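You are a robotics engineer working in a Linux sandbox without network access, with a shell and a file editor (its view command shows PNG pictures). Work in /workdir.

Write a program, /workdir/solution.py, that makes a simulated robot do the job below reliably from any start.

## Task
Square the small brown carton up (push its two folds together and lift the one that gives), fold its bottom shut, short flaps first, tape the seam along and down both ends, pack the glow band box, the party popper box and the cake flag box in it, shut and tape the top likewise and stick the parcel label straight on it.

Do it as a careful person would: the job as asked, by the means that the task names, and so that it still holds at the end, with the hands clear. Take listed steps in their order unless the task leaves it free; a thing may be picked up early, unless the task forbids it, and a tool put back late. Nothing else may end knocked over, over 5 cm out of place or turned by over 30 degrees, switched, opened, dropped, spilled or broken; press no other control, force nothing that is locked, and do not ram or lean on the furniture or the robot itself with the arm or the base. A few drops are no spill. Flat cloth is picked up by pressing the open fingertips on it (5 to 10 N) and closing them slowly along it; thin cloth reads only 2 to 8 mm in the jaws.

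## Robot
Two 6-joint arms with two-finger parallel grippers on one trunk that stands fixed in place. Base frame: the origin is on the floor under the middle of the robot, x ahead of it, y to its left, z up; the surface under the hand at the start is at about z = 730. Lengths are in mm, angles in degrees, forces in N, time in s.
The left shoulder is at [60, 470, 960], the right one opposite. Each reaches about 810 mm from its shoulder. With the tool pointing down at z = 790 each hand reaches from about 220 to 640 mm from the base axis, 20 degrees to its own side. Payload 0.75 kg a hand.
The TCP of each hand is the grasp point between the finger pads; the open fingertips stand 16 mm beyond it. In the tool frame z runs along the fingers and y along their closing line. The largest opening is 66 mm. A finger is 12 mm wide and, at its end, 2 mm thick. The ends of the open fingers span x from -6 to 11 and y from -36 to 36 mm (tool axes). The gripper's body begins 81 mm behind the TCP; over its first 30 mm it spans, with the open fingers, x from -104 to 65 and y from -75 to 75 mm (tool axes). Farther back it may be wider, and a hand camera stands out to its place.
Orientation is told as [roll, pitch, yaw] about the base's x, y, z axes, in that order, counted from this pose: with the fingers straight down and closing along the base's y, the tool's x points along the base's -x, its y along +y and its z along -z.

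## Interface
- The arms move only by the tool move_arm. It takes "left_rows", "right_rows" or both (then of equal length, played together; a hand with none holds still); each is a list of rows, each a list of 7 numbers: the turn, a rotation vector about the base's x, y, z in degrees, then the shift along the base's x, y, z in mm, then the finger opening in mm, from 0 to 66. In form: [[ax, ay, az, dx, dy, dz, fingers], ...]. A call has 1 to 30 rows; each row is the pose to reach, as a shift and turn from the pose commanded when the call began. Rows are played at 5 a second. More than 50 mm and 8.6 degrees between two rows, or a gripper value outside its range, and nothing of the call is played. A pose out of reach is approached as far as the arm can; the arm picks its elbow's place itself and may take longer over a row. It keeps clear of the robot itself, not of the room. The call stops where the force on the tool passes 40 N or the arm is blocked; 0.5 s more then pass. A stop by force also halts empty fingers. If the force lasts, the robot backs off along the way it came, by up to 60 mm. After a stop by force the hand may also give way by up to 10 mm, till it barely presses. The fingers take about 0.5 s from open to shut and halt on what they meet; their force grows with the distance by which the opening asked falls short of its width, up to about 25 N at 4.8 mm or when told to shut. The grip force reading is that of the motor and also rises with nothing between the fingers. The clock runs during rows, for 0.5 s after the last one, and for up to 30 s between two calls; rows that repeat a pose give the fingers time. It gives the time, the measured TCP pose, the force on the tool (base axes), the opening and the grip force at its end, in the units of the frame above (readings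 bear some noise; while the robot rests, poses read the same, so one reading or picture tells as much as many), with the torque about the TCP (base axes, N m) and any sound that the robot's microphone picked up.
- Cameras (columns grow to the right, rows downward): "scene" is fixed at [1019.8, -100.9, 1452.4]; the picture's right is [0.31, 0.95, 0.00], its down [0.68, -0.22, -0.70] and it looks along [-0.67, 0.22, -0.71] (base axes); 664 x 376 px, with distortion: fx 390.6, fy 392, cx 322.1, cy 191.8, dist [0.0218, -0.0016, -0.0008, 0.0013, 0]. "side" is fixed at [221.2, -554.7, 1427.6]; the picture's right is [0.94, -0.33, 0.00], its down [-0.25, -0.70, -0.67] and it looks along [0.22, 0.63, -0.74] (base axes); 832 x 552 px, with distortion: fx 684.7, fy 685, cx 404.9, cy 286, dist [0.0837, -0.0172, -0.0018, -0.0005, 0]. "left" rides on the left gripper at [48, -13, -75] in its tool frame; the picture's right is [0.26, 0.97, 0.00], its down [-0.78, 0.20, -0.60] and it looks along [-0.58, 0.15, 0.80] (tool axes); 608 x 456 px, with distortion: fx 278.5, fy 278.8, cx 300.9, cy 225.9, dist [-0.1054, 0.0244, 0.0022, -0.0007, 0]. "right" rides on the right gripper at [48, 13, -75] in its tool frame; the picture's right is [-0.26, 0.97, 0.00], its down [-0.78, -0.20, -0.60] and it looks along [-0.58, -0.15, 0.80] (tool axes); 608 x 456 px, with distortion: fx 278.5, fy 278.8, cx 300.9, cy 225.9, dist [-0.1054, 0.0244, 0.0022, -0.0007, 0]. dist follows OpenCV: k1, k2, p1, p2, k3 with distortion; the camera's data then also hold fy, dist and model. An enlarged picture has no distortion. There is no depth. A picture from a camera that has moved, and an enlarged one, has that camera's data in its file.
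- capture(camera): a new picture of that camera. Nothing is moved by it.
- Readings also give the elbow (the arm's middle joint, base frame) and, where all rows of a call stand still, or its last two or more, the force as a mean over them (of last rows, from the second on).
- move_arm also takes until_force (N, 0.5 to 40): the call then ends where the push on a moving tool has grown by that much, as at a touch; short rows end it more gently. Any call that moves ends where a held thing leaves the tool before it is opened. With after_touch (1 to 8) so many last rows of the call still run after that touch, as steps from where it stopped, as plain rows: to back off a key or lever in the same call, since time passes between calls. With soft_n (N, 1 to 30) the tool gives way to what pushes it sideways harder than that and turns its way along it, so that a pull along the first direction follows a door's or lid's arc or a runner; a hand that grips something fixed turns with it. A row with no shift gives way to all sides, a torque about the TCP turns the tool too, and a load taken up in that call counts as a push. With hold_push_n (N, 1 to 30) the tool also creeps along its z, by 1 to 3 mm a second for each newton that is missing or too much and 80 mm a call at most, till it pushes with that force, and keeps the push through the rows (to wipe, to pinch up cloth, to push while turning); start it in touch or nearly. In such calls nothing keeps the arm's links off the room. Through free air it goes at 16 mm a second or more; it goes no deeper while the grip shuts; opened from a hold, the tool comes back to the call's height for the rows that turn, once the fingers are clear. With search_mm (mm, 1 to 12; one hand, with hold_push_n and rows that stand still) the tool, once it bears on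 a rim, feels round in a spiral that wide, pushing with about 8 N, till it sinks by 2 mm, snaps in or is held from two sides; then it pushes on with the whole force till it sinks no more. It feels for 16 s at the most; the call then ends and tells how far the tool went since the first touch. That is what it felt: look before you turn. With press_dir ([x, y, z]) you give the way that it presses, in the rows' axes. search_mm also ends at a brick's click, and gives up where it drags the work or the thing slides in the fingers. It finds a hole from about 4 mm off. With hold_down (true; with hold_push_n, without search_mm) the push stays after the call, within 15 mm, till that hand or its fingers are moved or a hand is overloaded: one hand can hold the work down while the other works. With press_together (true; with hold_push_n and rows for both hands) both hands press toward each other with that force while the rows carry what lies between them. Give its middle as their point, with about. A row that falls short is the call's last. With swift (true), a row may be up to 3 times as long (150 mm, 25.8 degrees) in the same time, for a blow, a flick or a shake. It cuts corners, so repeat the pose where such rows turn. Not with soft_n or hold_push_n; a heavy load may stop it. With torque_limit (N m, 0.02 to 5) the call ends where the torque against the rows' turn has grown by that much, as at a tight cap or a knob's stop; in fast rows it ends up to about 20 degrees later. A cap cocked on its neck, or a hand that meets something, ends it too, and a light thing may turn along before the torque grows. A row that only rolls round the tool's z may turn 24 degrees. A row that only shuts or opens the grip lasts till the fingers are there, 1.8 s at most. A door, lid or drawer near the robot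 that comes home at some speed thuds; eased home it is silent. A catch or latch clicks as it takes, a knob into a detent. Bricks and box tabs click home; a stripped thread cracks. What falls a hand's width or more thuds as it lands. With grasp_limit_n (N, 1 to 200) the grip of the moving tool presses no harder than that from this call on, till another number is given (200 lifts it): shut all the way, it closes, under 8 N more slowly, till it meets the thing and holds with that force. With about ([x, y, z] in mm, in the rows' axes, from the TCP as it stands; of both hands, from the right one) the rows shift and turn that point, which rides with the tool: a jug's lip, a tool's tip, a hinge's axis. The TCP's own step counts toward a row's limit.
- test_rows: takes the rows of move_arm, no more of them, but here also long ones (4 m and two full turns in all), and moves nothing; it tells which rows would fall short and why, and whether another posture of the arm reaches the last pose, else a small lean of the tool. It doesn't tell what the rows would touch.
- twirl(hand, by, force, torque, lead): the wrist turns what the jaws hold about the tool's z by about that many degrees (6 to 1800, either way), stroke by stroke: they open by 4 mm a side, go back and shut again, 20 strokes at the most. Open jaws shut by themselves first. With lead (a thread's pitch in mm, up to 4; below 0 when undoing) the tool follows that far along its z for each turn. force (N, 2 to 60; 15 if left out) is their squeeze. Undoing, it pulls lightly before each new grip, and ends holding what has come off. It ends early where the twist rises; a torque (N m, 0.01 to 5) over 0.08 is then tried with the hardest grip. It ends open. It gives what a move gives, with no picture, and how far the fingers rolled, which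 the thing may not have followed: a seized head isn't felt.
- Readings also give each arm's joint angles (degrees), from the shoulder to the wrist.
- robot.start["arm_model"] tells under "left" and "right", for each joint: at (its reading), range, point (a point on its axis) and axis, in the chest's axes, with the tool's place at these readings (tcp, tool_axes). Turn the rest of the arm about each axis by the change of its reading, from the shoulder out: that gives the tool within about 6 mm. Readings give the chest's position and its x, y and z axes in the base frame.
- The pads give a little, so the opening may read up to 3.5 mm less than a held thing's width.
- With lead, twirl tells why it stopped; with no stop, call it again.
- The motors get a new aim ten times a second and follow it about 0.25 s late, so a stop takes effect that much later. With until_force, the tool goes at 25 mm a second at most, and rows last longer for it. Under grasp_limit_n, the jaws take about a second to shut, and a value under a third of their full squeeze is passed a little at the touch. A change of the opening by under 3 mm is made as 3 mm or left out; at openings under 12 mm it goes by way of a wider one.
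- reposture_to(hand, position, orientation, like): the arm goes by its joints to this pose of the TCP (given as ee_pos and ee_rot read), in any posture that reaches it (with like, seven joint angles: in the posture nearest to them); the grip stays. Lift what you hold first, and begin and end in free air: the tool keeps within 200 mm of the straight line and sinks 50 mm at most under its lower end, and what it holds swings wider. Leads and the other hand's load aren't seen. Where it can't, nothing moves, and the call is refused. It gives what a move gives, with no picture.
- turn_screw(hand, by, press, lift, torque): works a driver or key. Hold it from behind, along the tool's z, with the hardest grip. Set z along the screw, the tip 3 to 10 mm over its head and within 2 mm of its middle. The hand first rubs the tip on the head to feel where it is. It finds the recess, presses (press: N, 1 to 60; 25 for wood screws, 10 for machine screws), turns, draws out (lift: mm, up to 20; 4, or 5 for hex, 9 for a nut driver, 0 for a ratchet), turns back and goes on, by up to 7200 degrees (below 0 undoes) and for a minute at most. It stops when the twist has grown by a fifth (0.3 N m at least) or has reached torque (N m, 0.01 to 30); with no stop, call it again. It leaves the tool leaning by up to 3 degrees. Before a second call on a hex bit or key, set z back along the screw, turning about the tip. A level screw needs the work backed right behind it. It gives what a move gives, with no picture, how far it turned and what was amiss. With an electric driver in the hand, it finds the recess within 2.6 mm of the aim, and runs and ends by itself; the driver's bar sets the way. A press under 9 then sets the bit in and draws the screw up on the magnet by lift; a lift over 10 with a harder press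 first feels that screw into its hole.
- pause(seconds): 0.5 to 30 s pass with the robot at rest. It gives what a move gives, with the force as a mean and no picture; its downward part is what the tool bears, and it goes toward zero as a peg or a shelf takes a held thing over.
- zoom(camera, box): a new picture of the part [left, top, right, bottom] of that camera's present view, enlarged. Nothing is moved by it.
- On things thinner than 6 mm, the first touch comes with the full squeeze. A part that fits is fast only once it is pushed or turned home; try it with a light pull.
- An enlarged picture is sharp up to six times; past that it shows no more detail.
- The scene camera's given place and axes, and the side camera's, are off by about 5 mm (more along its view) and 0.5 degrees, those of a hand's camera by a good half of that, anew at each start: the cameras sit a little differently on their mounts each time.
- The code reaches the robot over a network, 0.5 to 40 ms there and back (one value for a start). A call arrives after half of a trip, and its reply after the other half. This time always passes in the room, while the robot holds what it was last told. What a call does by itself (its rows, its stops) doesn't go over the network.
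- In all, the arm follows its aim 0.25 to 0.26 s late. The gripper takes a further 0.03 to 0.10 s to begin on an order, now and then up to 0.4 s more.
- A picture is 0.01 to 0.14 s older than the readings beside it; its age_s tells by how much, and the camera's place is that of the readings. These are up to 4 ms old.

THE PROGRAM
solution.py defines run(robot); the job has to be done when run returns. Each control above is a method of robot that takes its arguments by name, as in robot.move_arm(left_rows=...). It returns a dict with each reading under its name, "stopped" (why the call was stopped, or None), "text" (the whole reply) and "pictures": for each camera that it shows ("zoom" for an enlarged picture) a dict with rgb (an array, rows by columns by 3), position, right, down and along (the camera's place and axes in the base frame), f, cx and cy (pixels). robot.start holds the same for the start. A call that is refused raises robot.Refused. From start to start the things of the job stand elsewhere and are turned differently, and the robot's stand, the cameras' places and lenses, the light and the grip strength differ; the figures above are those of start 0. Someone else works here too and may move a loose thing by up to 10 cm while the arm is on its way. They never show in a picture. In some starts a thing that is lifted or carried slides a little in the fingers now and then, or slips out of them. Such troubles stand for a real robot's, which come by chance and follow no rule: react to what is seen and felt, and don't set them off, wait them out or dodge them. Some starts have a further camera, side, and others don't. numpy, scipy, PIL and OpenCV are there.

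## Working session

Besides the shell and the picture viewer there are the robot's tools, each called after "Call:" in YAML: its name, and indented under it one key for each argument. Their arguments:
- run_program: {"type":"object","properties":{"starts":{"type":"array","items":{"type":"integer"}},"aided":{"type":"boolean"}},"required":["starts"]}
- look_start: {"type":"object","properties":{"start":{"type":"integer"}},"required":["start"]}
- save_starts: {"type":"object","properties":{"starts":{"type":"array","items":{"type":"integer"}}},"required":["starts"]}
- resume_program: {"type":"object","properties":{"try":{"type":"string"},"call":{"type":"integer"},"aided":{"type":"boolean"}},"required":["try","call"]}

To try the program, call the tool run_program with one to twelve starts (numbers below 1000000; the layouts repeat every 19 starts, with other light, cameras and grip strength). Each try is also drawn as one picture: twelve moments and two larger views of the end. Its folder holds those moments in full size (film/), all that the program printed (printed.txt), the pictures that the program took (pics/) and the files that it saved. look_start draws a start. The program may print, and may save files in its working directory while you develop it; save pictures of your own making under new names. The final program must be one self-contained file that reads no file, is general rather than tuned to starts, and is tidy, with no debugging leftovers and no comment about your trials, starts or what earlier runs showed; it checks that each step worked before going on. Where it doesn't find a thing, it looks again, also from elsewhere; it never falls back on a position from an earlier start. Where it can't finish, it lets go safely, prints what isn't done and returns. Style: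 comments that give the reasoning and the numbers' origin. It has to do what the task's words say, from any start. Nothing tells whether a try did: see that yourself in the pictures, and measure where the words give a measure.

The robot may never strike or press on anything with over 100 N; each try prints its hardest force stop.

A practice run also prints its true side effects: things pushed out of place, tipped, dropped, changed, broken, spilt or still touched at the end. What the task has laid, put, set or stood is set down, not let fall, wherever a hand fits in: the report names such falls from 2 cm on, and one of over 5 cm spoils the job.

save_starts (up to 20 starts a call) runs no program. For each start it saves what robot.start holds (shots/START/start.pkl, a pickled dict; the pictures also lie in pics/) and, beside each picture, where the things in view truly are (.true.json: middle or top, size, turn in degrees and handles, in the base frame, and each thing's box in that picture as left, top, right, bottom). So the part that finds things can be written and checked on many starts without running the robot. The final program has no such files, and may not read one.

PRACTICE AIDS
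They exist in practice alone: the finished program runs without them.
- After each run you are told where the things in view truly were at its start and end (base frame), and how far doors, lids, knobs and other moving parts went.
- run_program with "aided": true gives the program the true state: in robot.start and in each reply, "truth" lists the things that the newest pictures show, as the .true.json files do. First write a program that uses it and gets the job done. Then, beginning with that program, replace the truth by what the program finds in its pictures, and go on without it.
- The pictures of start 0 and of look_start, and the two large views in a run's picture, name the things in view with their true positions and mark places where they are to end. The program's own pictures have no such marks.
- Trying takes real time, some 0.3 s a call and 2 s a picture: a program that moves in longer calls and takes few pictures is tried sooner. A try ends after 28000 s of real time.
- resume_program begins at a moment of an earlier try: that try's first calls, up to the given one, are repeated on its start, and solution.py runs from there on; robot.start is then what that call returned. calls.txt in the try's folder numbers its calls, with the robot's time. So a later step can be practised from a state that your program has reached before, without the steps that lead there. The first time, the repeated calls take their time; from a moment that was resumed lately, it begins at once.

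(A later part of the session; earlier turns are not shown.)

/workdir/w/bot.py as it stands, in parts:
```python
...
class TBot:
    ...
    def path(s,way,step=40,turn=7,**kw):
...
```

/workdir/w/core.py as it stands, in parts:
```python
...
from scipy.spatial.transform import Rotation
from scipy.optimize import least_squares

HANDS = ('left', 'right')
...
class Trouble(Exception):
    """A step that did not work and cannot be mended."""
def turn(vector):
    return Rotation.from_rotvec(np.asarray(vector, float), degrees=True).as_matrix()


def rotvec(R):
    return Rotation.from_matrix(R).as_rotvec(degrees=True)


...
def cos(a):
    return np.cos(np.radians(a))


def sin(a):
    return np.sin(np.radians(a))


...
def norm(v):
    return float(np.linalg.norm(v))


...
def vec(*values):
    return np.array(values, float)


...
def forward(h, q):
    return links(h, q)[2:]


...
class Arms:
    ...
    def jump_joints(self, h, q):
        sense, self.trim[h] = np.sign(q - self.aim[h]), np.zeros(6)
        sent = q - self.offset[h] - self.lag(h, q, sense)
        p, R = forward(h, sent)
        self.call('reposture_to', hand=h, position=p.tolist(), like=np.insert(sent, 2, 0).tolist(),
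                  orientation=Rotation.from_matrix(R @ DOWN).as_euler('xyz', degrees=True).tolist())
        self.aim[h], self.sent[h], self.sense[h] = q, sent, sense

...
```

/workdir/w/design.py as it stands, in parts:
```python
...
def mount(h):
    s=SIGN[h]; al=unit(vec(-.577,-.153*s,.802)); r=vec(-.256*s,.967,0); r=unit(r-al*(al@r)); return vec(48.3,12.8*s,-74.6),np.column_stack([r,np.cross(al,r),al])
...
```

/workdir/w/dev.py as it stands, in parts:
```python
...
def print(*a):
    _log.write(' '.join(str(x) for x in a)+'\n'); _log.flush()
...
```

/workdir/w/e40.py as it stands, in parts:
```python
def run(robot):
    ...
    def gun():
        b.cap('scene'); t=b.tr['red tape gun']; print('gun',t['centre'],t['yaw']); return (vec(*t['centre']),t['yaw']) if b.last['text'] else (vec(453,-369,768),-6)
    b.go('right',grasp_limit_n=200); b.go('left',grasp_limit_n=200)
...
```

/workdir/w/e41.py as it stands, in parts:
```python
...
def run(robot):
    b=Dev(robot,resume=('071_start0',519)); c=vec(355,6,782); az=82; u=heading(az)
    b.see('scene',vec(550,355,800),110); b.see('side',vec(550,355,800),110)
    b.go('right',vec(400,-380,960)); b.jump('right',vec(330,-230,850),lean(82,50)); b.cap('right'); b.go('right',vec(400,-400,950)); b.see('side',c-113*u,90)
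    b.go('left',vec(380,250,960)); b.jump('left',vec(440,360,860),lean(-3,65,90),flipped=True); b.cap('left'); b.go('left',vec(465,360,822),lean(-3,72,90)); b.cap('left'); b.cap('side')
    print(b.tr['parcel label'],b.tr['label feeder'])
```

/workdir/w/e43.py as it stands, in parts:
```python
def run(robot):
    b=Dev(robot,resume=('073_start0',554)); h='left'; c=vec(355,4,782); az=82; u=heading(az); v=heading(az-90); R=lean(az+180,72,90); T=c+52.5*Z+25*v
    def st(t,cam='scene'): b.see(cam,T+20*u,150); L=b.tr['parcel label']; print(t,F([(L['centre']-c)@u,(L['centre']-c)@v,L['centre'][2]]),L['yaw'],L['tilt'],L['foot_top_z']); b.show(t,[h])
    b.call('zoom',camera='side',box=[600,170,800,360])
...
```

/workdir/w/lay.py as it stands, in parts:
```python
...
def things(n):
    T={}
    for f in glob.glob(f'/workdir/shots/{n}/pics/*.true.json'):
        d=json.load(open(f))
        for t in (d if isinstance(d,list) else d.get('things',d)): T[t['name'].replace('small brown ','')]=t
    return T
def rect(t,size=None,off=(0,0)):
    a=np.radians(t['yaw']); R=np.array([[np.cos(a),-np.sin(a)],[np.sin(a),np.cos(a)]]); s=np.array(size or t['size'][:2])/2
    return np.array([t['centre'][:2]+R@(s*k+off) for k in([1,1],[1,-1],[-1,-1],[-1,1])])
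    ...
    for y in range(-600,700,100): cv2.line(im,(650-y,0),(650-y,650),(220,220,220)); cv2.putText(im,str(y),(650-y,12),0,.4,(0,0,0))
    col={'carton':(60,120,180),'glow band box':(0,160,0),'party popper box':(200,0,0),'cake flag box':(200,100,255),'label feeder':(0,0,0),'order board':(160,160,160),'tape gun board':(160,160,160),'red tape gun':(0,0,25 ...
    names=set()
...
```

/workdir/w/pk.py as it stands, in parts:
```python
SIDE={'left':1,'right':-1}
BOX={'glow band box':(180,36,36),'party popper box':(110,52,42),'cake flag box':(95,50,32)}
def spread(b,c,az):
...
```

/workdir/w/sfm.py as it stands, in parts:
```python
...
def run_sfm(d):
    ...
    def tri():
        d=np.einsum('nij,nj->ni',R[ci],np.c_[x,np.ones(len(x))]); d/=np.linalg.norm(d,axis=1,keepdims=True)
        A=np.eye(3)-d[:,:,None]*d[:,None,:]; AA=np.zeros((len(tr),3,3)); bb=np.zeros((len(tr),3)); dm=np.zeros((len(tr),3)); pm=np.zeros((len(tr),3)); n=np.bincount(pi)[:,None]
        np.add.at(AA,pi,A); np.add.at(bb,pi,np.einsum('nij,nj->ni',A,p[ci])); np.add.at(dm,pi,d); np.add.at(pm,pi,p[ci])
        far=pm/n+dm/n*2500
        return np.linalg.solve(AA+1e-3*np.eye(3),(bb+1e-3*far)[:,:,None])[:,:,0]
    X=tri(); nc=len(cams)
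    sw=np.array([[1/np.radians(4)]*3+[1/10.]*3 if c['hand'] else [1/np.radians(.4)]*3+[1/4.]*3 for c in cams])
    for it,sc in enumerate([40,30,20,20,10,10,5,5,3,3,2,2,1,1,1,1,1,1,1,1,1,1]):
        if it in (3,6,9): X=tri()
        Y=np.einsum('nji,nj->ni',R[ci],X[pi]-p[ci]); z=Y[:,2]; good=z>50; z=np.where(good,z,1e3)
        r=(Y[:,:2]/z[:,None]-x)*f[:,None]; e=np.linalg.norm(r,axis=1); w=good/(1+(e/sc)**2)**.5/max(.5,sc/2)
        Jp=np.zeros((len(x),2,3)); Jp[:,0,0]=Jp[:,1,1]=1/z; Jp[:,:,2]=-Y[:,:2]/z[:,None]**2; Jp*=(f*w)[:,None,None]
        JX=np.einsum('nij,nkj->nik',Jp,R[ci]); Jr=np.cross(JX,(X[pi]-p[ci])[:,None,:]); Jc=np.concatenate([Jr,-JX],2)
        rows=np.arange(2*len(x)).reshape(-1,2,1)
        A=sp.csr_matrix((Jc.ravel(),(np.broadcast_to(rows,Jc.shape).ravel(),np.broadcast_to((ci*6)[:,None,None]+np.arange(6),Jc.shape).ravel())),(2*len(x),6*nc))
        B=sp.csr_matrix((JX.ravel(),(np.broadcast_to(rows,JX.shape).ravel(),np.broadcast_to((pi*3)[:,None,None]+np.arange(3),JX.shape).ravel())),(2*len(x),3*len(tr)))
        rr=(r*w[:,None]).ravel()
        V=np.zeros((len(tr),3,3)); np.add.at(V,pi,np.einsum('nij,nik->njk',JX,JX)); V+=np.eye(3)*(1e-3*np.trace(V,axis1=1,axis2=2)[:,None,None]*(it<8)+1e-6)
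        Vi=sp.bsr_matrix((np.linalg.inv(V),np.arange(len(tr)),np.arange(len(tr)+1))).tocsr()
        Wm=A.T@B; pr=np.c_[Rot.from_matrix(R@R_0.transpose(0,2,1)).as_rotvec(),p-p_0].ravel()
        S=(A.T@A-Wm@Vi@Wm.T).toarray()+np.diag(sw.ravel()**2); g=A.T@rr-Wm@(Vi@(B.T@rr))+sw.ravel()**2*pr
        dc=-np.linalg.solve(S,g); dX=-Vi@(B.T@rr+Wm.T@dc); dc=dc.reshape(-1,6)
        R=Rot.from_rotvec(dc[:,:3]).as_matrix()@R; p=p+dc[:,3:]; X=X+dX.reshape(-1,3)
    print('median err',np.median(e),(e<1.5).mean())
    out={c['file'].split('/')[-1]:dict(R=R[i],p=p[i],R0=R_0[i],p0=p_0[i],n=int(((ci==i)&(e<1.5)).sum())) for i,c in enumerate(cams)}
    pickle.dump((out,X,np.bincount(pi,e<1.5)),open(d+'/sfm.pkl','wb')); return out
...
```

View /workdir/w/m1.png

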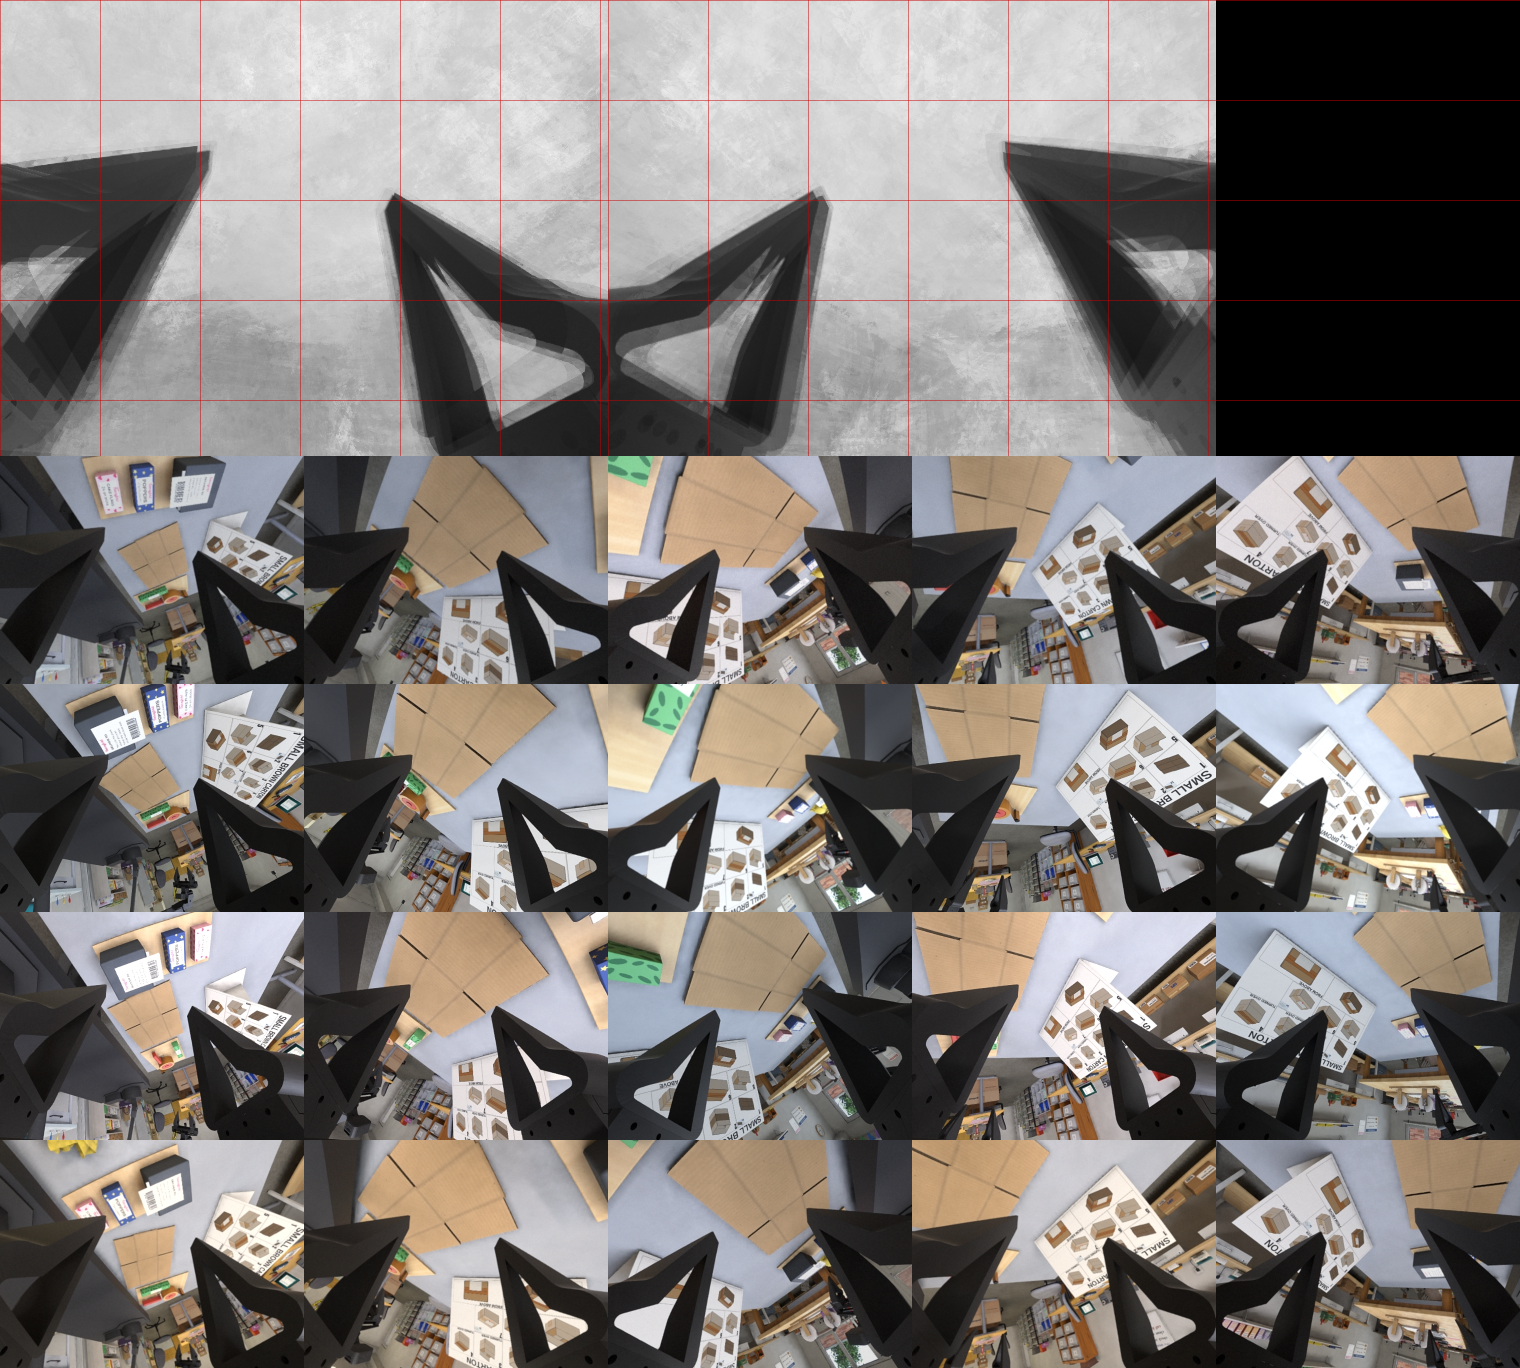

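```bash
cd /workdir; cat > w/eye.py <<'E'


# ---------------------------------------------------------------- cameras

# Outline of the open fingers in the left hand camera's picture; the right one is its mirror image.
FINGERS = [[(0, 148), (218, 131), (224, 170), (88, 456), (0, 456)],
           [(376, 200), (395, 178), (608, 278), (608, 456), (410, 456)]]


def rotation(M):
    """The rotation nearest to a matrix of rounded numbers."""
    U, _, V = np.linalg.svd(M)
    return U @ V


class View:
    """A picture with its camera: place p, axes R (right, down, along) and lens."""

    def __init__(self, name, picture, readings):
        self.name, self.rgb, self.readings = name, picture['rgb'], readings
        self.p = np.array(picture['position'], float)
        self.R = rotation(np.column_stack([picture[axis] for axis in ('right', 'down', 'along')]))
        self.focal = vec(picture['f'], picture.get('fy', picture['f']))
        self.centre = vec(picture['cx'], picture['cy'])
        self.dist = np.array(picture.get('dist', np.zeros(5)), float)
        self.free = np.ones(self.rgb.shape[:2], np.uint8)
        if name in HANDS:
            for outline in FINGERS:
                cv2.fillPoly(self.free, [np.int32([(x if name == 'left' else 604 - x, y) for x, y in outline])], 0)
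            self.free[148:, -5:] = 0

    def bend(self, flat):
        """Lens distortion, as in OpenCV."""
        k1, k2, p1, p2, k3 = self.dist
        x, y = flat[..., 0], flat[..., 1]
        r = x * x + y * y
        radial = 1 + r * (k1 + r * (k2 + r * k3))
        return np.stack([x * radial + 2 * p1 * x * y + p2 * (r + 2 * x * x),
                         y * radial + p1 * (r + 2 * y * y) + 2 * p2 * x * y], -1)

    def project(self, points):
        """Pixels of points; those behind the camera land far outside the picture."""
        local = (points - self.p) @ self.R
        flat = np.clip(local[..., :2] / np.maximum(local[..., 2:], 1e-3), -2.5, 2.5)
        return self.bend(flat) * self.focal + self.centre

    def flatten(self, pixels):
        """Pixels as points of the ideal picture plane at distance 1."""
        flat = bent = (np.asarray(pixels, float) - self.centre) / self.focal
        for _ in range(12):
            flat = flat + bent - self.bend(flat)
        return flat

    def rays(self, pixels):
        flat = self.flatten(pixels)
        return np.concatenate([flat, np.ones_like(flat[..., :1])], -1) @ self.R.T

    def on_level(self, pixels, z):
        rays = self.rays(pixels)
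        return self.p + rays * ((z - self.p[2]) / rays[..., 2:])


class Rig:
    """Where the hand cameras truly are: joint offsets (6), mount shift (3) and mount turn (3) for each arm."""

    # Expected size of these errors: the readings lie 2 to 6 degrees off, mostly at the wrist,
    # and a hand camera about 3 mm and 0.3 degrees.
    SPREAD = vec(.5, .5, .7, 2, 2, 2, 1.8, 1.8, 1.8, .2, .2, .2)
    # What such a model leaves unexplained in a single picture (mm, degrees).
    SLACK = vec(.6, .6, .6, .08, .08, .08)

    def __init__(self, views):
        self.mount, self.error = {}, {h: np.zeros(12) for h in HANDS}
        for view in views:
            p, R = forward(view.name, view.readings[view.name])
            self.mount[view.name] = (view.p - p) @ R, R.T @ view.R

    def camera(self, h, reading, error):
        p, R = forward(h, reading + error[:6])
        return p + R @ (self.mount[h][0] + error[6:9]), R @ turn(error[9:]) @ self.mount[h][1]

    def place(self, view):
        view.p, view.R = self.camera(view.name, view.readings[view.name], self.error[view.name])
        return view

    def misfit(self, view, error):
        p, R = self.camera(view.name, view.readings[view.name], error)
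        return np.r_[view.p - p, rotvec(view.R @ R.T)] / self.SLACK

    def fit(self, views):
        """Bundle adjustment on features of the room. Returns the number of sightings that agree, per hand."""
        point, shot, flat = feature_tracks(views)
        count, focal = len(views), views[0].focal[0]
        for round_, blur in enumerate([30, 20, 20, 10, 10, 5, 5, 3, 3, 2, 1.5, 1, 1, .7, .7, .7]):
            p, R = np.array([v.p for v in views])[shot], np.array([v.R for v in views])[shot]
            if round_ in (0, 2, 4, 6):
                points = triangulate(point, p, np.einsum('nij,nj->ni', R, np.c_[flat, np.ones(len(flat))]))
            arm = points[point] - p
            local = np.einsum('nji,nj->ni', R, arm)
            ahead = local[:, 2] > 60
            depth = np.where(ahead, local[:, 2], 1e3)[:, None]
            miss = (local[:, :2] / depth - flat) * focal
            size = np.linalg.norm(miss, axis=1)
            weight = (ahead / np.hypot(1, size / blur) / max(.5, blur / 2))[:, None]
            by_local = np.concatenate([np.tile(np.eye(2), (len(flat), 1, 1)), -(local[:, :2] / depth)[:, :, None]], 2)
            by_point = np.einsum('nij,nkj->nik', by_local * (focal * weight / depth)[:, :, None], R)
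            by_camera = np.concatenate([-by_point, np.radians(np.cross(by_point, arm[:, None]))], 2)
            A, B, miss = blocks(by_camera, shot, count), blocks(by_point, point, len(points)), (miss * weight).ravel()

            # The points are eliminated (Schur complement); cameras and arm errors remain.
            own = np.zeros((len(points), 3, 3))
            np.add.at(own, point, np.einsum('nij,nik->njk', by_point, by_point))
            own += np.eye(3) * (1e-3 * (round_ < 6) * np.trace(own, axis1=1, axis2=2)[:, None, None] + 1e-6)
            loose, both = blocks(np.linalg.inv(own), np.arange(len(points)), len(points)), A.T @ B
            ties, tied = self.ties(views)
            normal, slope = ties.T @ ties, ties.T @ tied
            normal[:6 * count, :6 * count] += (A.T @ A - both @ loose @ both.T).toarray()
            slope[:6 * count] += A.T @ miss - both @ (loose @ (B.T @ miss))
            step = -np.linalg.solve(normal, slope)
            points -= (loose @ (B.T @ miss + both.T @ step[:6 * count])).reshape(-1, 3)
            for view, move in zip(views, step[:6 * count].reshape(-1, 6)):
                view.p, view.R = view.p + move[:3], turn(move[3:]) @ view.R
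            for h, change in zip(HANDS, step[6 * count:].reshape(2, 12)):
                self.error[h] = self.error[h] + change
        names = np.array([v.name for v in views])[shot]
        return {h: int((ahead & (size < 1) & (names == h)).sum()) for h in HANDS}

    def ties(self, views):
        """Linearised residuals that tie each camera to its arm, and the arm errors to zero."""
        n = 6 * len(views)
        ties, tied = np.zeros((n + 24, n + 24)), np.zeros(n + 24)
        for k, view in enumerate(views):
            rows, first, error = slice(6 * k, 6 * k + 6), n + 12 * HANDS.index(view.name), self.error[view.name]
            tied[rows] = self.misfit(view, error)
            ties[rows, rows] = np.diag(1 / self.SLACK)
            ties[rows, first:first + 12] = np.transpose([self.misfit(view, error + d) - tied[rows] for d in np.eye(12) * .01]) / .01
        ties[n:, n:] = np.diag(1 / np.tile(self.SPREAD, 2))
        tied[n:] = ties[n:, n:] @ np.concatenate([self.error[h] for h in HANDS])
        return ties, tied


def blocks(values, columns, count):
    """A sparse matrix with one of the given blocks in each block row."""
    rows, width = values.shape[1:]
    return sparse.bsr_matrix((values, columns, np.arange(len(values) + 1)), (rows * len(values), width * count)).tocsr()


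def triangulate(point, origins, rays):
    """Where the rays of each point meet; parallel rays give a point across the room."""
    rays = rays / np.linalg.norm(rays, axis=1, keepdims=True)
    across = np.eye(3) - rays[:, :, None] * rays[:, None]
    A, b = np.zeros((point.max() + 1, 3, 3)), np.zeros((point.max() + 1, 3))
    np.add.at(A, point, across + 3e-4 * np.eye(3))
    np.add.at(b, point, np.einsum('nij,nj->ni', across, origins) + 3e-4 * (origins + 2500 * rays))
    return np.linalg.solve(A, b[:, :, None])[:, :, 0]


def feature_tracks(views):
    """SIFT features seen in three pictures or more: for each sighting its track, picture and ideal place."""
    sift, flats, looks = cv2.SIFT_create(1800, contrastThreshold=.012, enable_precise_upscale=True), [], []
    for view in views:
        keys, look = sift.detectAndCompute(cv2.cvtColor(view.rgb, cv2.COLOR_RGB2GRAY), view.free)
        flats.append(view.flatten([key.pt for key in keys]))
        looks.append(np.sqrt(look / (look.sum(1, keepdims=True) + 1e-6)))
    first, pairs = np.cumsum([0] + [len(f) for f in flats]), []
    for i in range(len(views)):
        for j in range(i):
            apart = 1 - looks[i] @ looks[j].T
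            each, mate = np.arange(len(apart)), apart.argmin(1)
            best, mutual = apart[each, mate], apart.argmin(0)[mate] == each
            apart[each, mate] = 9
            clear = np.flatnonzero(mutual & (best < .62 * apart.min(1)))
            if len(clear) >= 14:
                agree = cv2.findEssentialMat(flats[i][clear], flats[j][mate[clear]], np.eye(3), cv2.RANSAC, .999, 1 / 280)[1]
                if agree is not None and agree.sum() >= 12:
                    pairs += [(first[i] + k, first[j] + mate[k]) for k in clear[agree.ravel() > 0]]
    if not pairs:
        raise Trouble('the hand cameras show nothing to calibrate on')
    graph = sparse.coo_matrix((np.ones(len(pairs)), tuple(np.transpose(pairs))), (first[-1], first[-1]))
    track, shot = connected_components(graph, directed=False)[1], np.repeat(np.arange(len(views)), np.diff(first))
    sightings = np.bincount(track)
    pictures = np.bincount(np.unique(track * len(views) + shot) // len(views))
    good = ((sightings >= 3) & (pictures == sightings))[track]
    return np.unique(track[good], return_inverse=True)[1], shot[good], np.concatenate(flats)[good]
E
sed -i 's/^from scipy.optimize import least_squares/from scipy.optimize import least_squares\nfrom scipy import sparse\nfrom scipy.sparse.csgraph import connected_components/' w/core.py
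cat > w/t1.py <<'E'
import pickle,glob,time,sys
for f in('core','eye'): exec(open(f'/workdir/w/{f}.py').read())
np.set_printoptions(precision=2,suppress=True,linewidth=150)
def load(d):
    V=pickle.load(open(d+'/views.pkl','rb')); out=[]
    for v in V:
        w=View(v['name'],dict(v,rgb=cv2.imdecode(v['png'],1)),v['q']); w.truth=v['truth']; w.sense=v['sense']; out.append(w)
    return out
if __name__=='__main__':
  for d in sorted(glob.glob('/workdir/runs/07[67]_*')):
    V=[v for v in load(d) if v.name in HANDS]; t=time.time(); rig=Rig(V[:2]); n=rig.fit(V); print(d[-7:],n,round(time.time()-t,1))
    for h in HANDS:
        M=np.array([rig.misfit(v,rig.error[h])*Rig.SLACK for v in V if v.name==h]); print(' ',h[0],rig.error[h],'rms',np.sqrt((M**2).mean(0)))
    pickle.dump((rig.error,rig.mount,[(v.p,v.R) for v in V]),open(d+'/rig.pkl','wb'))
E
python3 -c "import cv2;print(cv2.__version__)"; python3 w/t1.py
```

```text
4.12.0
start19 {'left': 1917, 'right': 2125} 21.3
  l [-0.2  -0.18 -0.06  1.83 -1.43 -0.06 -3.17  4.56  3.02 -0.07  0.2  -0.04] rms [0.36 0.26 0.41 0.04 0.04 0.04]
  r [ 0.44  0.2  -0.32 -2.68  0.87 -1.93 -2.11  2.87 -1.25 -0.28 -0.43 -0.05] rms [0.39 0.27 0.43 0.04 0.06 0.05]
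start22 {'left': 2605, 'right': 2407} 26.0
  l [-0.03 -0.22 -0.26 -1.26  2.03  0.56 -2.23  0.55  3.21 -0.04  0.03 -0.01] rms [0.26 0.27 0.4  0.06 0.06 0.06]
  r [-0.22 -0.33 -0.28  1.65  0.31 -1.93  0.55 -0.54 -1.42 -0.   -0.18 -0.01] rms [0.3  0.21 0.22 0.05 0.04 0.05]
start24 {'left': 2087, 'right': 2062} 19.5
  l [-0.55 -0.29 -0.09  2.31  2.37 -4.38 -1.93 -0.42  0.91 -0.04 -0.17  0.05] rms [0.36 0.4  0.44 0.1  0.07 0.05]
  r [ 0.03  0.15 -0.13  0.08  2.44 -1.62 -0.35 -1.96 -0.89 -0.1  -0.12  0.  ] rms [0.22 0.28 0.27 0.13 0.1  0.03]
start25 {'left': 1952, 'right': 1893} 20.3
  l [ 1.11  0.05  0.1  -3.47  2.54 -0.09  1.92  1.6  -4.15  0.01  0.04 -0.02] rms [0.42 0.43 0.34 0.07 0.05 0.05]
  r [-1.43 -0.1   0.24  5.33  1.48  0.12  3.07 -0.38 -2.24 -0.14  0.06  0.01] rms [0.34 0.41 0.31 0.1  0.08 0.05]
start29 {'left': 2829, 'right': 1822} 22.8
  l [ 1.71  0.46 -0.26 -4.36 -1.63 -1.53  1.65 -0.37  0.98 -0.09 -0.03  0.01] rms [0.35 0.5  0.41 0.06 0.06 0.04]
  r [ 0.42  0.41 -0.27 -2.74  0.23 -0.5  -2.54 -1.43  1.79  0.13  0.01  0.  ] rms [0.23 0.49 0.32 0.06 0.08 0.05]
```

```bash
cd /workdir
cat > /tmp/l.py <<'E'
import sys; sys.path.insert(0,'/workdir/w'); from lay import *
T=things(0); print({k:(t['size']) for k,t in T.items() if 'carton ' not in k})
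im=np.full((4*290,5*400,3),255,np.uint8)
col={'carton':(60,120,180),'glow band box':(0,160,0),'party popper box':(200,0,0),'cake flag box':(200,100,255),'label feeder':(0,0,0),'order board':(160,160,160),'tape gun board':(160,160,160),'red tape gun':(0,0,255),'parcel label':(0,200,200)}
for n in range(19):
    T=things(n); o=np.array([n%5*400,n//5*290]); P=lambda p:np.int32(np.c_[600-p[:,1],850-p[:,0]]/3+o)
    for x in range(100,900,100): cv2.polylines(im,[P(np.array([[x,600],[x,-600]]))],0,(225,225,225))
    for y in range(-600,700,100): cv2.polylines(im,[P(np.array([[100,y],[850,y]]))],0,(225,225,225) if y else (180,180,180))
    cv2.putText(im,str(n),tuple(o+[5,20]),0,.7,(0,0,0),2)
    for k,t in T.items():
        if 'carton ' in k: continue
        cv2.polylines(im,[P(rect(t,(370,253),(75,0)) if k=='carton' else rect(t))],True,col.get(k,(255,128,0)))
cv2.imwrite('/workdir/w/m1.png',im)
E
python3 /tmp/l.py
```

```text
Traceback (most recent call last):
  File "/tmp/l.py", line 2, in <module>
    T=things(0); print({k:(t['size']) for k,t in T.items() if 'carton ' not in k})
                           ~^^^^^^^^
KeyError: 'size'
```

View /workdir/w/m1.png

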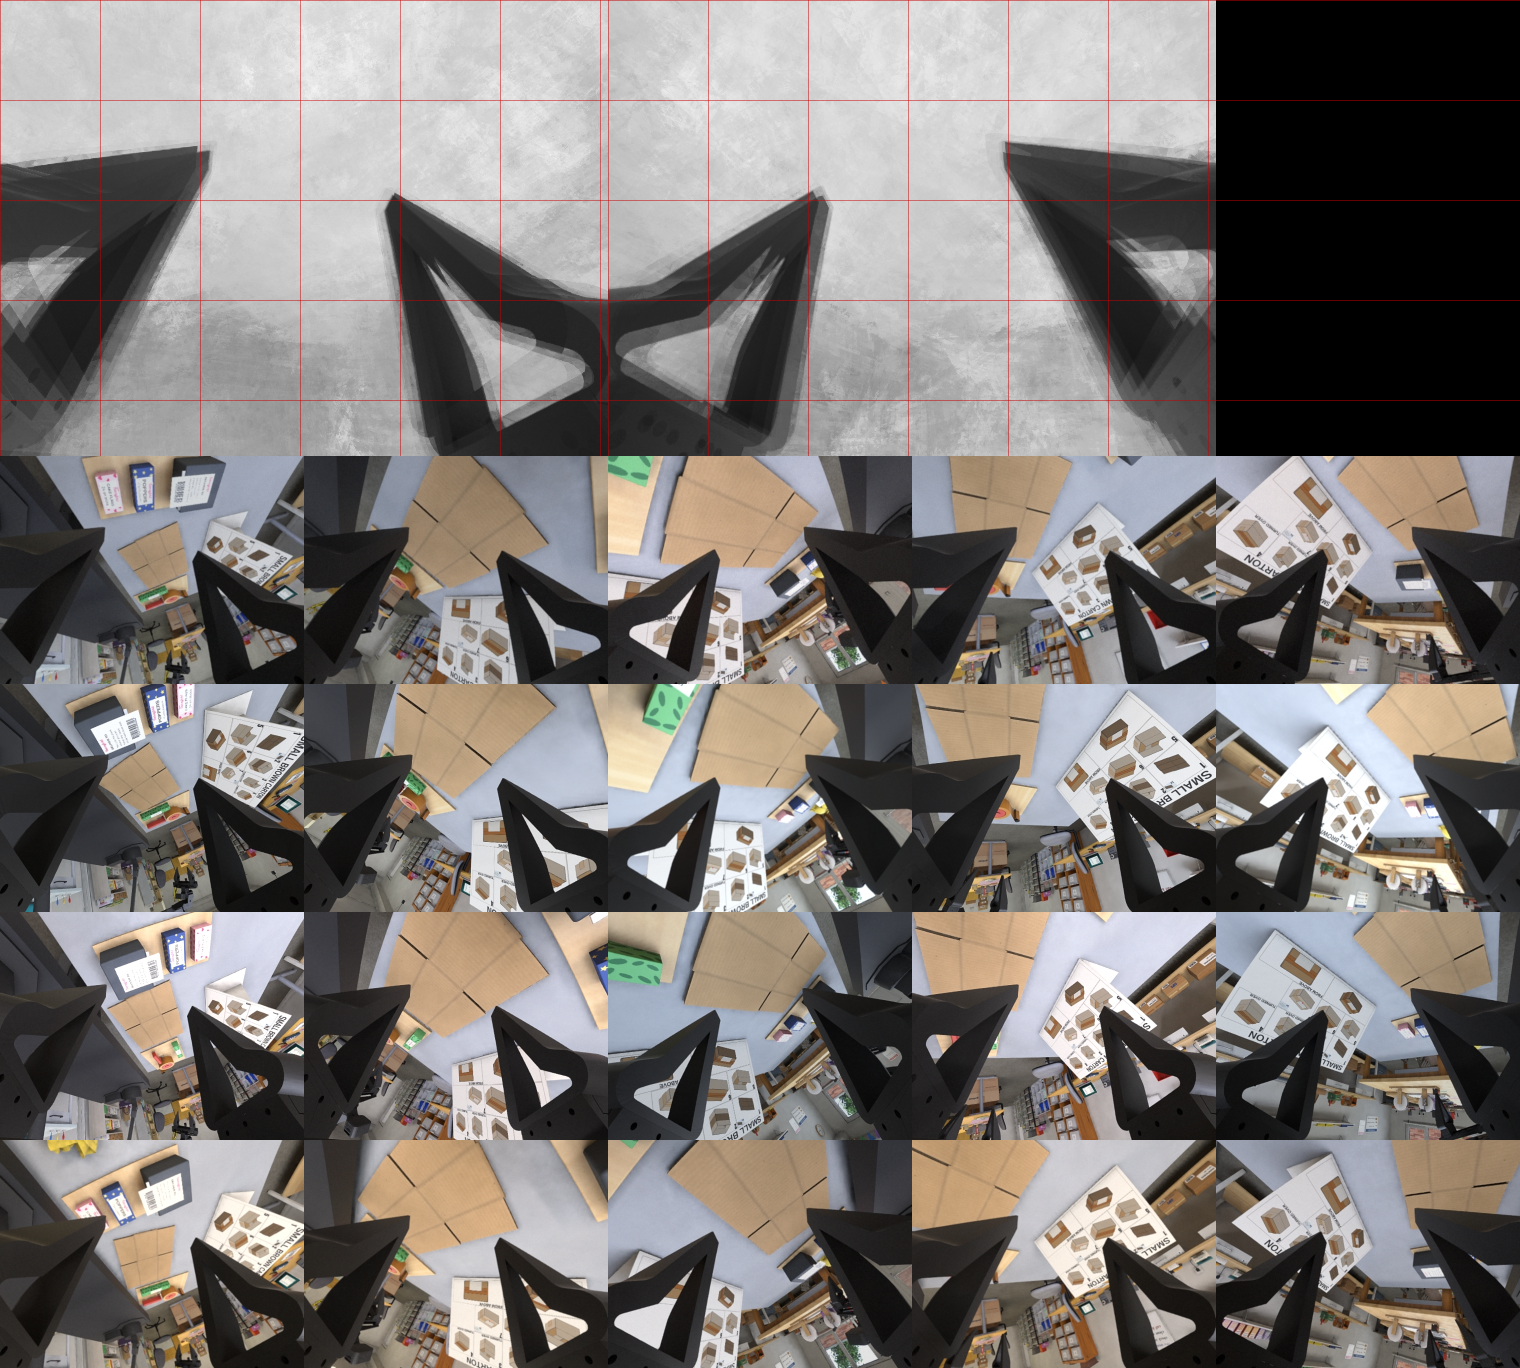

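```bash
cd /workdir; sed -i "s/(t\['size'\])/t.get('size')/; s/if 'carton ' in k: continue/if 'carton ' in k or 'size' not in t: continue/" /tmp/l.py; python3 /tmp/l.py && python3 -c "
import sys; sys.path.insert(0,'w'); from lay import *
for k,t in things(0).items():
    if 'carton ' not in k and 'size' not in t: print(t)
print(things(0)['red tape gun'])"
```

```text
{'carton': [220.0, 101.0, 4.0], 'glow band box': [180.0, 36.0, 36.0], 'party popper box': [110.0, 52.0, 42.0], 'cake flag box': [95.0, 50.0, 32.0], 'parcel label': [76.0, 114.0, 0.0], 'order board': [160.0, 340.0, 9.0], 'label feeder': [120.0, 118.0, 75.0], 'yellow birthday t-shirt': None}
{'name': 'yellow birthday t-shirt', 'centre': [400.0, 619.0, 758.0], 'corners': [[385.0, 508.0, 741.0], [517.0, 571.0, 738.0], [405.0, 718.0, 768.0], [309.0, 697.0, 743.0]], 'top_z': 803.0, 'own_corners': [[337.0, 637.0, 732.0], [366.0, 550.0, 732.0], [396.0, 523.0, 731.0], [356.0, 701.0, 731.0]], 'lies_open': 0.2, 'neck': [500.0, 598.0, 732.0], 'box': [371, 19, 576, 199]}Traceback (most recent call last):
  File "<string>", line 5, in <module>
    print(things(0)['red tape gun'])
          ~~~~~~~~~^^^^^^^^^^^^^^^^
KeyError: 'red tape gun'
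```

View /workdir/w/m1.png

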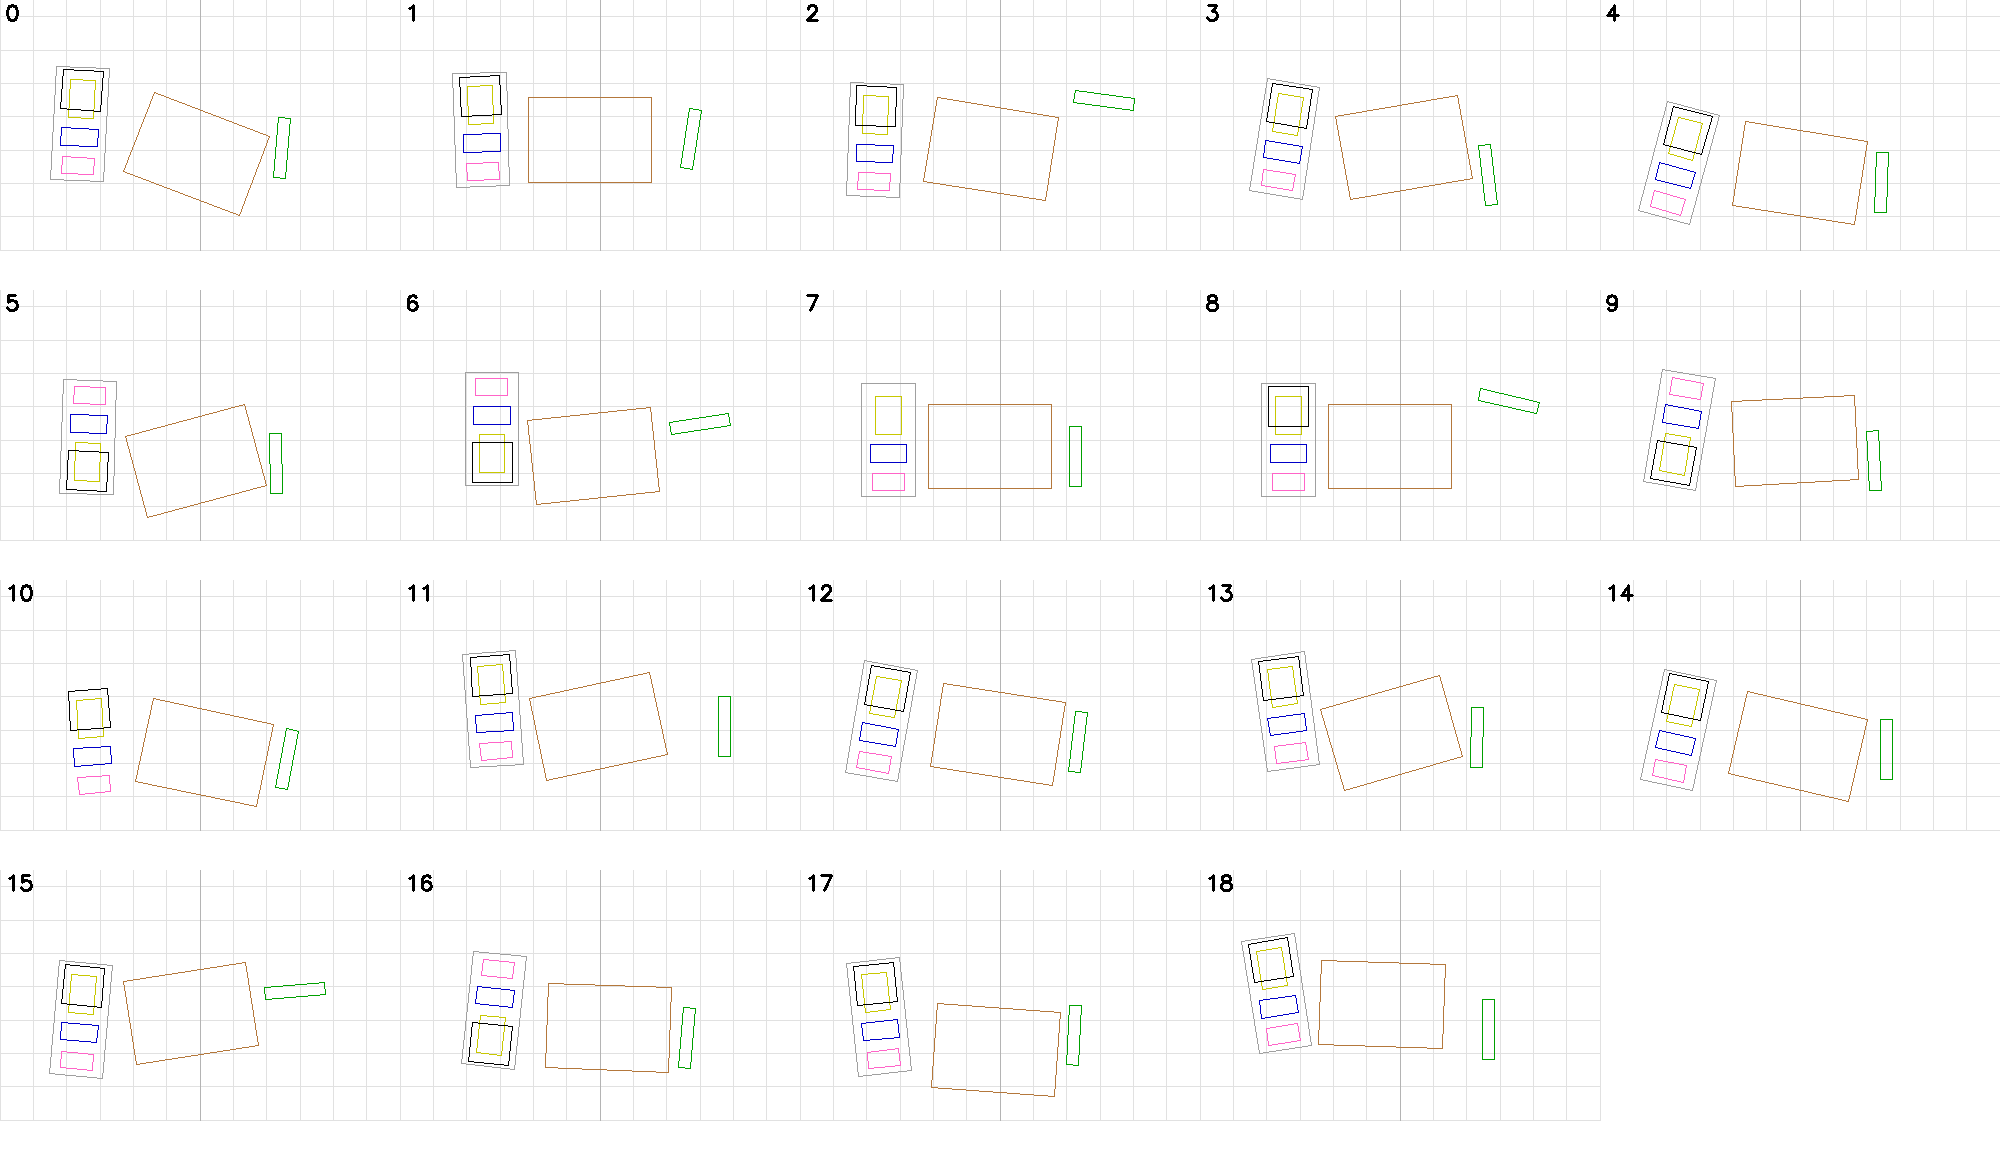

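```bash
cd /workdir; python3 -c "
import sys; sys.path.insert(0,'w'); from lay import *
print(things(2).get('red tape gun'));print(things(2).get('tape gun board'))
for n in range(19):
    T=things(n); g=T.get('glow band box'); 
    if g:
      a=np.radians(g['yaw']); R=np.array([[np.cos(a),-np.sin(a)],[np.sin(a),np.cos(a)]])
      print(n,[ (np.round((np.array(T[k]['centre'][:2])-g['centre'][:2])@R).tolist(),round(T[k]['yaw']-g['yaw'])) for k in('red tape gun','tape gun board') if k in T])
"
```

```text
None
None
0 []
1 []
2 []
3 []
4 []
5 []
6 []
7 []
8 []
9 []
10 []
11 []
12 []
13 []
14 []
15 []
16 []
17 []
18 []
```

```bash
cd /workdir; for r in 031 032 055 062 064 065 066 068 069; do echo "--- $r"; awk '/^def run/,0' runs/${r}_start0/solution.py; done; python3 - <<'E'
import pickle,glob
T={}
for d in glob.glob('/workdir/runs/077_start24'):
    for v in pickle.load(open(d+'/views.pkl','rb')):
        for t in v['truth']: T[t['name']]=t
print(list(T)); print(T['red tape gun'],T['tape gun board'])
E
```

```text
--- 031
def run(robot):
    b=Dev(robot,resume=('025_start0',47))
    def st(t): b.cap('scene'); b.state(t); b.show(t)
    b.shift('right',vec(0,-40,60))
    roll(b,vec(396,-8,808.5),88,vec(400,20,857.5),90,(-12,35),st=st); b.cap('side')
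--- 032
def run(robot):
    b=Dev(robot,resume=('031_start0',66))
    def st(t): b.see('scene',vec(400,20,920),300); b.state(t); b.show(t)
    fold_short(b,vec(397,25,856),92,st); b.cap('side')
--- 055
def run(robot):
    b=Dev(robot,resume=('032_start0',84)); c=vec(396,27,856); az=92
    def st(t):
        b.see('scene',c+70*Z,260); b.state(t); b.show(t)
        if b.last['text'] and abs(b.tr['carton']['yaw']+88)>12: raise SystemExit
    try: shut(b,c,az,st,lambda:carton(b) if b.last['text'] else (c,az))
    except SystemExit: pass
--- 062
def run(robot):
    b=Dev(robot,resume=('060_start0',170)); c=vec(415,34,856); az=94
    def st(t): b.cap('scene'); b.state(t)
    b.move([{'left':(b.goal('left')[0]+3*Z,None,66,np.zeros(3))}],step=6); b.shift('left',70*Z)
    b.jump('right',vec(415,-130,1000),lean(95,22,90))
    spin(b,c,az,vec(355,0,856),262,st,looker(b))
--- 064
def run(robot):
    b=Dev(robot,resume=('063_start0',213)); c=vec(355,-2,856); az=83
    h='right'; u=heading(az); b.ih=ih=inhand(52,(51,-17,51)); T=c+(52.5+12)*Z; E=c+52.5*Z-113.5*u
    at=lambda P,al,f=(0,0,0):gunat(P,min(az+180,268),al,ih,f)
    def st(t): 
        b.see('scene',c-50*heading(az)+30*Z,180); q=b.joints(h); print(f'#{b.n}',t,pry(b),'z',F(roller(b,ih)[2]-T[2]),'dq',F(b.sent[h]-b.reading(h)),'M',b.last['right_moment'])
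    d=24
    b.move([at(T+15*u,15),at(T+15*u-d*Z,15,-7*Z)],step=4); st('down')
    for s in(-25,-65,-104): b.move([at(T+s*u-d*Z,15,-7*Z)],step=6); st(s)
    b.move([at(T-112*u-10*Z,15,-6*Z),at(E-25*u+5*Z,12),at(E-25*u-14*Z,5)],step=4,twist=3); st('corner')
    W=E-12*u
    for i in range(3):
        b.move([at(W-14*Z,5,8*u)],step=3); e=(roller(b,ih)-W)@u; print('e',e); W=W+e*u
        if abs(e)<1.5: break
    b.move([at(W-56*Z,5,8*u)],step=4); st('wall')
    b.move([at(W-20*u-56*Z,5),at(W-110*u-30*Z,10)],step=8); st('off'); b.shift(h,40*u+90*Z)
    put_gun(b,vec(450,-370,768),-5,lambda t:0); unhold(b); b.see('side',c,200); b.state()
--- 065
def run(robot):
    b=Dev(robot,resume=('064_start0',243)); c=vec(355,-2,856); az=83; look=looker(b)
    def st(t): b.cap('scene'); b.state(t); b.show(t)
    b.shift('left',vec(0,120,0))
    roll(b,c,az,vec(470,10,808.5),90,(-48,12),top=895,st=st)
    c,az=vec(470,10,808.5),90
    if b.last['text']: t=b.tr['carton']; c=vec(*t['centre'][:2],808.5); print(t)
    right_up(b,c,az,vec(345,0,782),90,st); b.cap('side')
--- 066
def run(robot):
    b=Dev(robot,resume=('065_start0',262))
    def st(t): b.cap('scene'); b.state(t); b.show(t)
    right_up(b,vec(466,8,808.5),92,vec(345,0,782),90,st); b.cap('side')
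--- 068
def run(robot):
    b=Dev(robot,resume=('067_start0',331)); c=vec(338,-2,782); az=88; look=looker(b)
    def st(t): b.see('scene',c+40*Z,330); b.state(t); print('   ',*[(F(b.tr[k]['centre'],0),b.tr[k]['yaw'],b.tr[k]['tilt']) for k in BOX])
    c,az=look(c,az)
    pack(b,'right','glow band box',vec(406,-243,757),-4,c,az,0,44,20,10,0,st); c,az=look(c,az)
    pack(b,'left','cake flag box',vec(353,366,755),-93,c,az,-60,-23,-10,20,30,st)
    b.cap('side')
--- 069
def run(robot):
    b=Dev(robot,resume=('068_start0',344)); c=vec(338,-2,782); az=86; look=looker(b)
    def st(t): b.see('scene',c+40*Z,330); b.state(t); print('   ',*[(F(b.tr[k]['centre'],0),b.tr[k]['yaw'],b.tr[k]['tilt']) for k in BOX])
    st('start'); c,az=look(c,az)
    pack(b,'left','cake flag box',vec(353,366,755),-93,c,az,-60,-23,-10,20,30,st)
    b.go('left',c+vec(0,130,230),lean(az+180,10),66); b.cap('left'); b.cap('side'); b.shift('left',vec(0,150,0)); st('end')
['small brown carton', 'glow band box', 'small brown carton inside', 'party popper box', 'cake flag box', 'parcel label', 'label feeder', 'small brown carton back wall', 'order board', 'small brown carton back top flap', 'small brown carton back bottom flap', 'small brown carton left wall', 'small brown carton front top flap', 'small brown carton front bottom flap', 'small brown carton left top flap', 'small brown carton left bottom flap', 'red tape gun', 'yellow birthday t-shirt', 'tape gun board', 'small brown carton right wall', 'small brown carton right top flap', 'small brown carton right bottom flap', 'carton leaflet']
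{'name': 'red tape gun', 'centre': [391.0, -347.0, 768.0], 'size': [307.0, 125.0, 58.0], 'yaw': 1.0, 'tilt': 0, 'foot_top_z': [739.0, 797.0], 'handles': [[298.0, -366.0, 768.0]]} {'name': 'tape gun board', 'centre': [392.0, -317.0, 734.0], 'size': [240.0, 350.0, 9.0], 'yaw': -89.0, 'tilt': 0, 'foot_top_z': [730.0, 739.0]}
```

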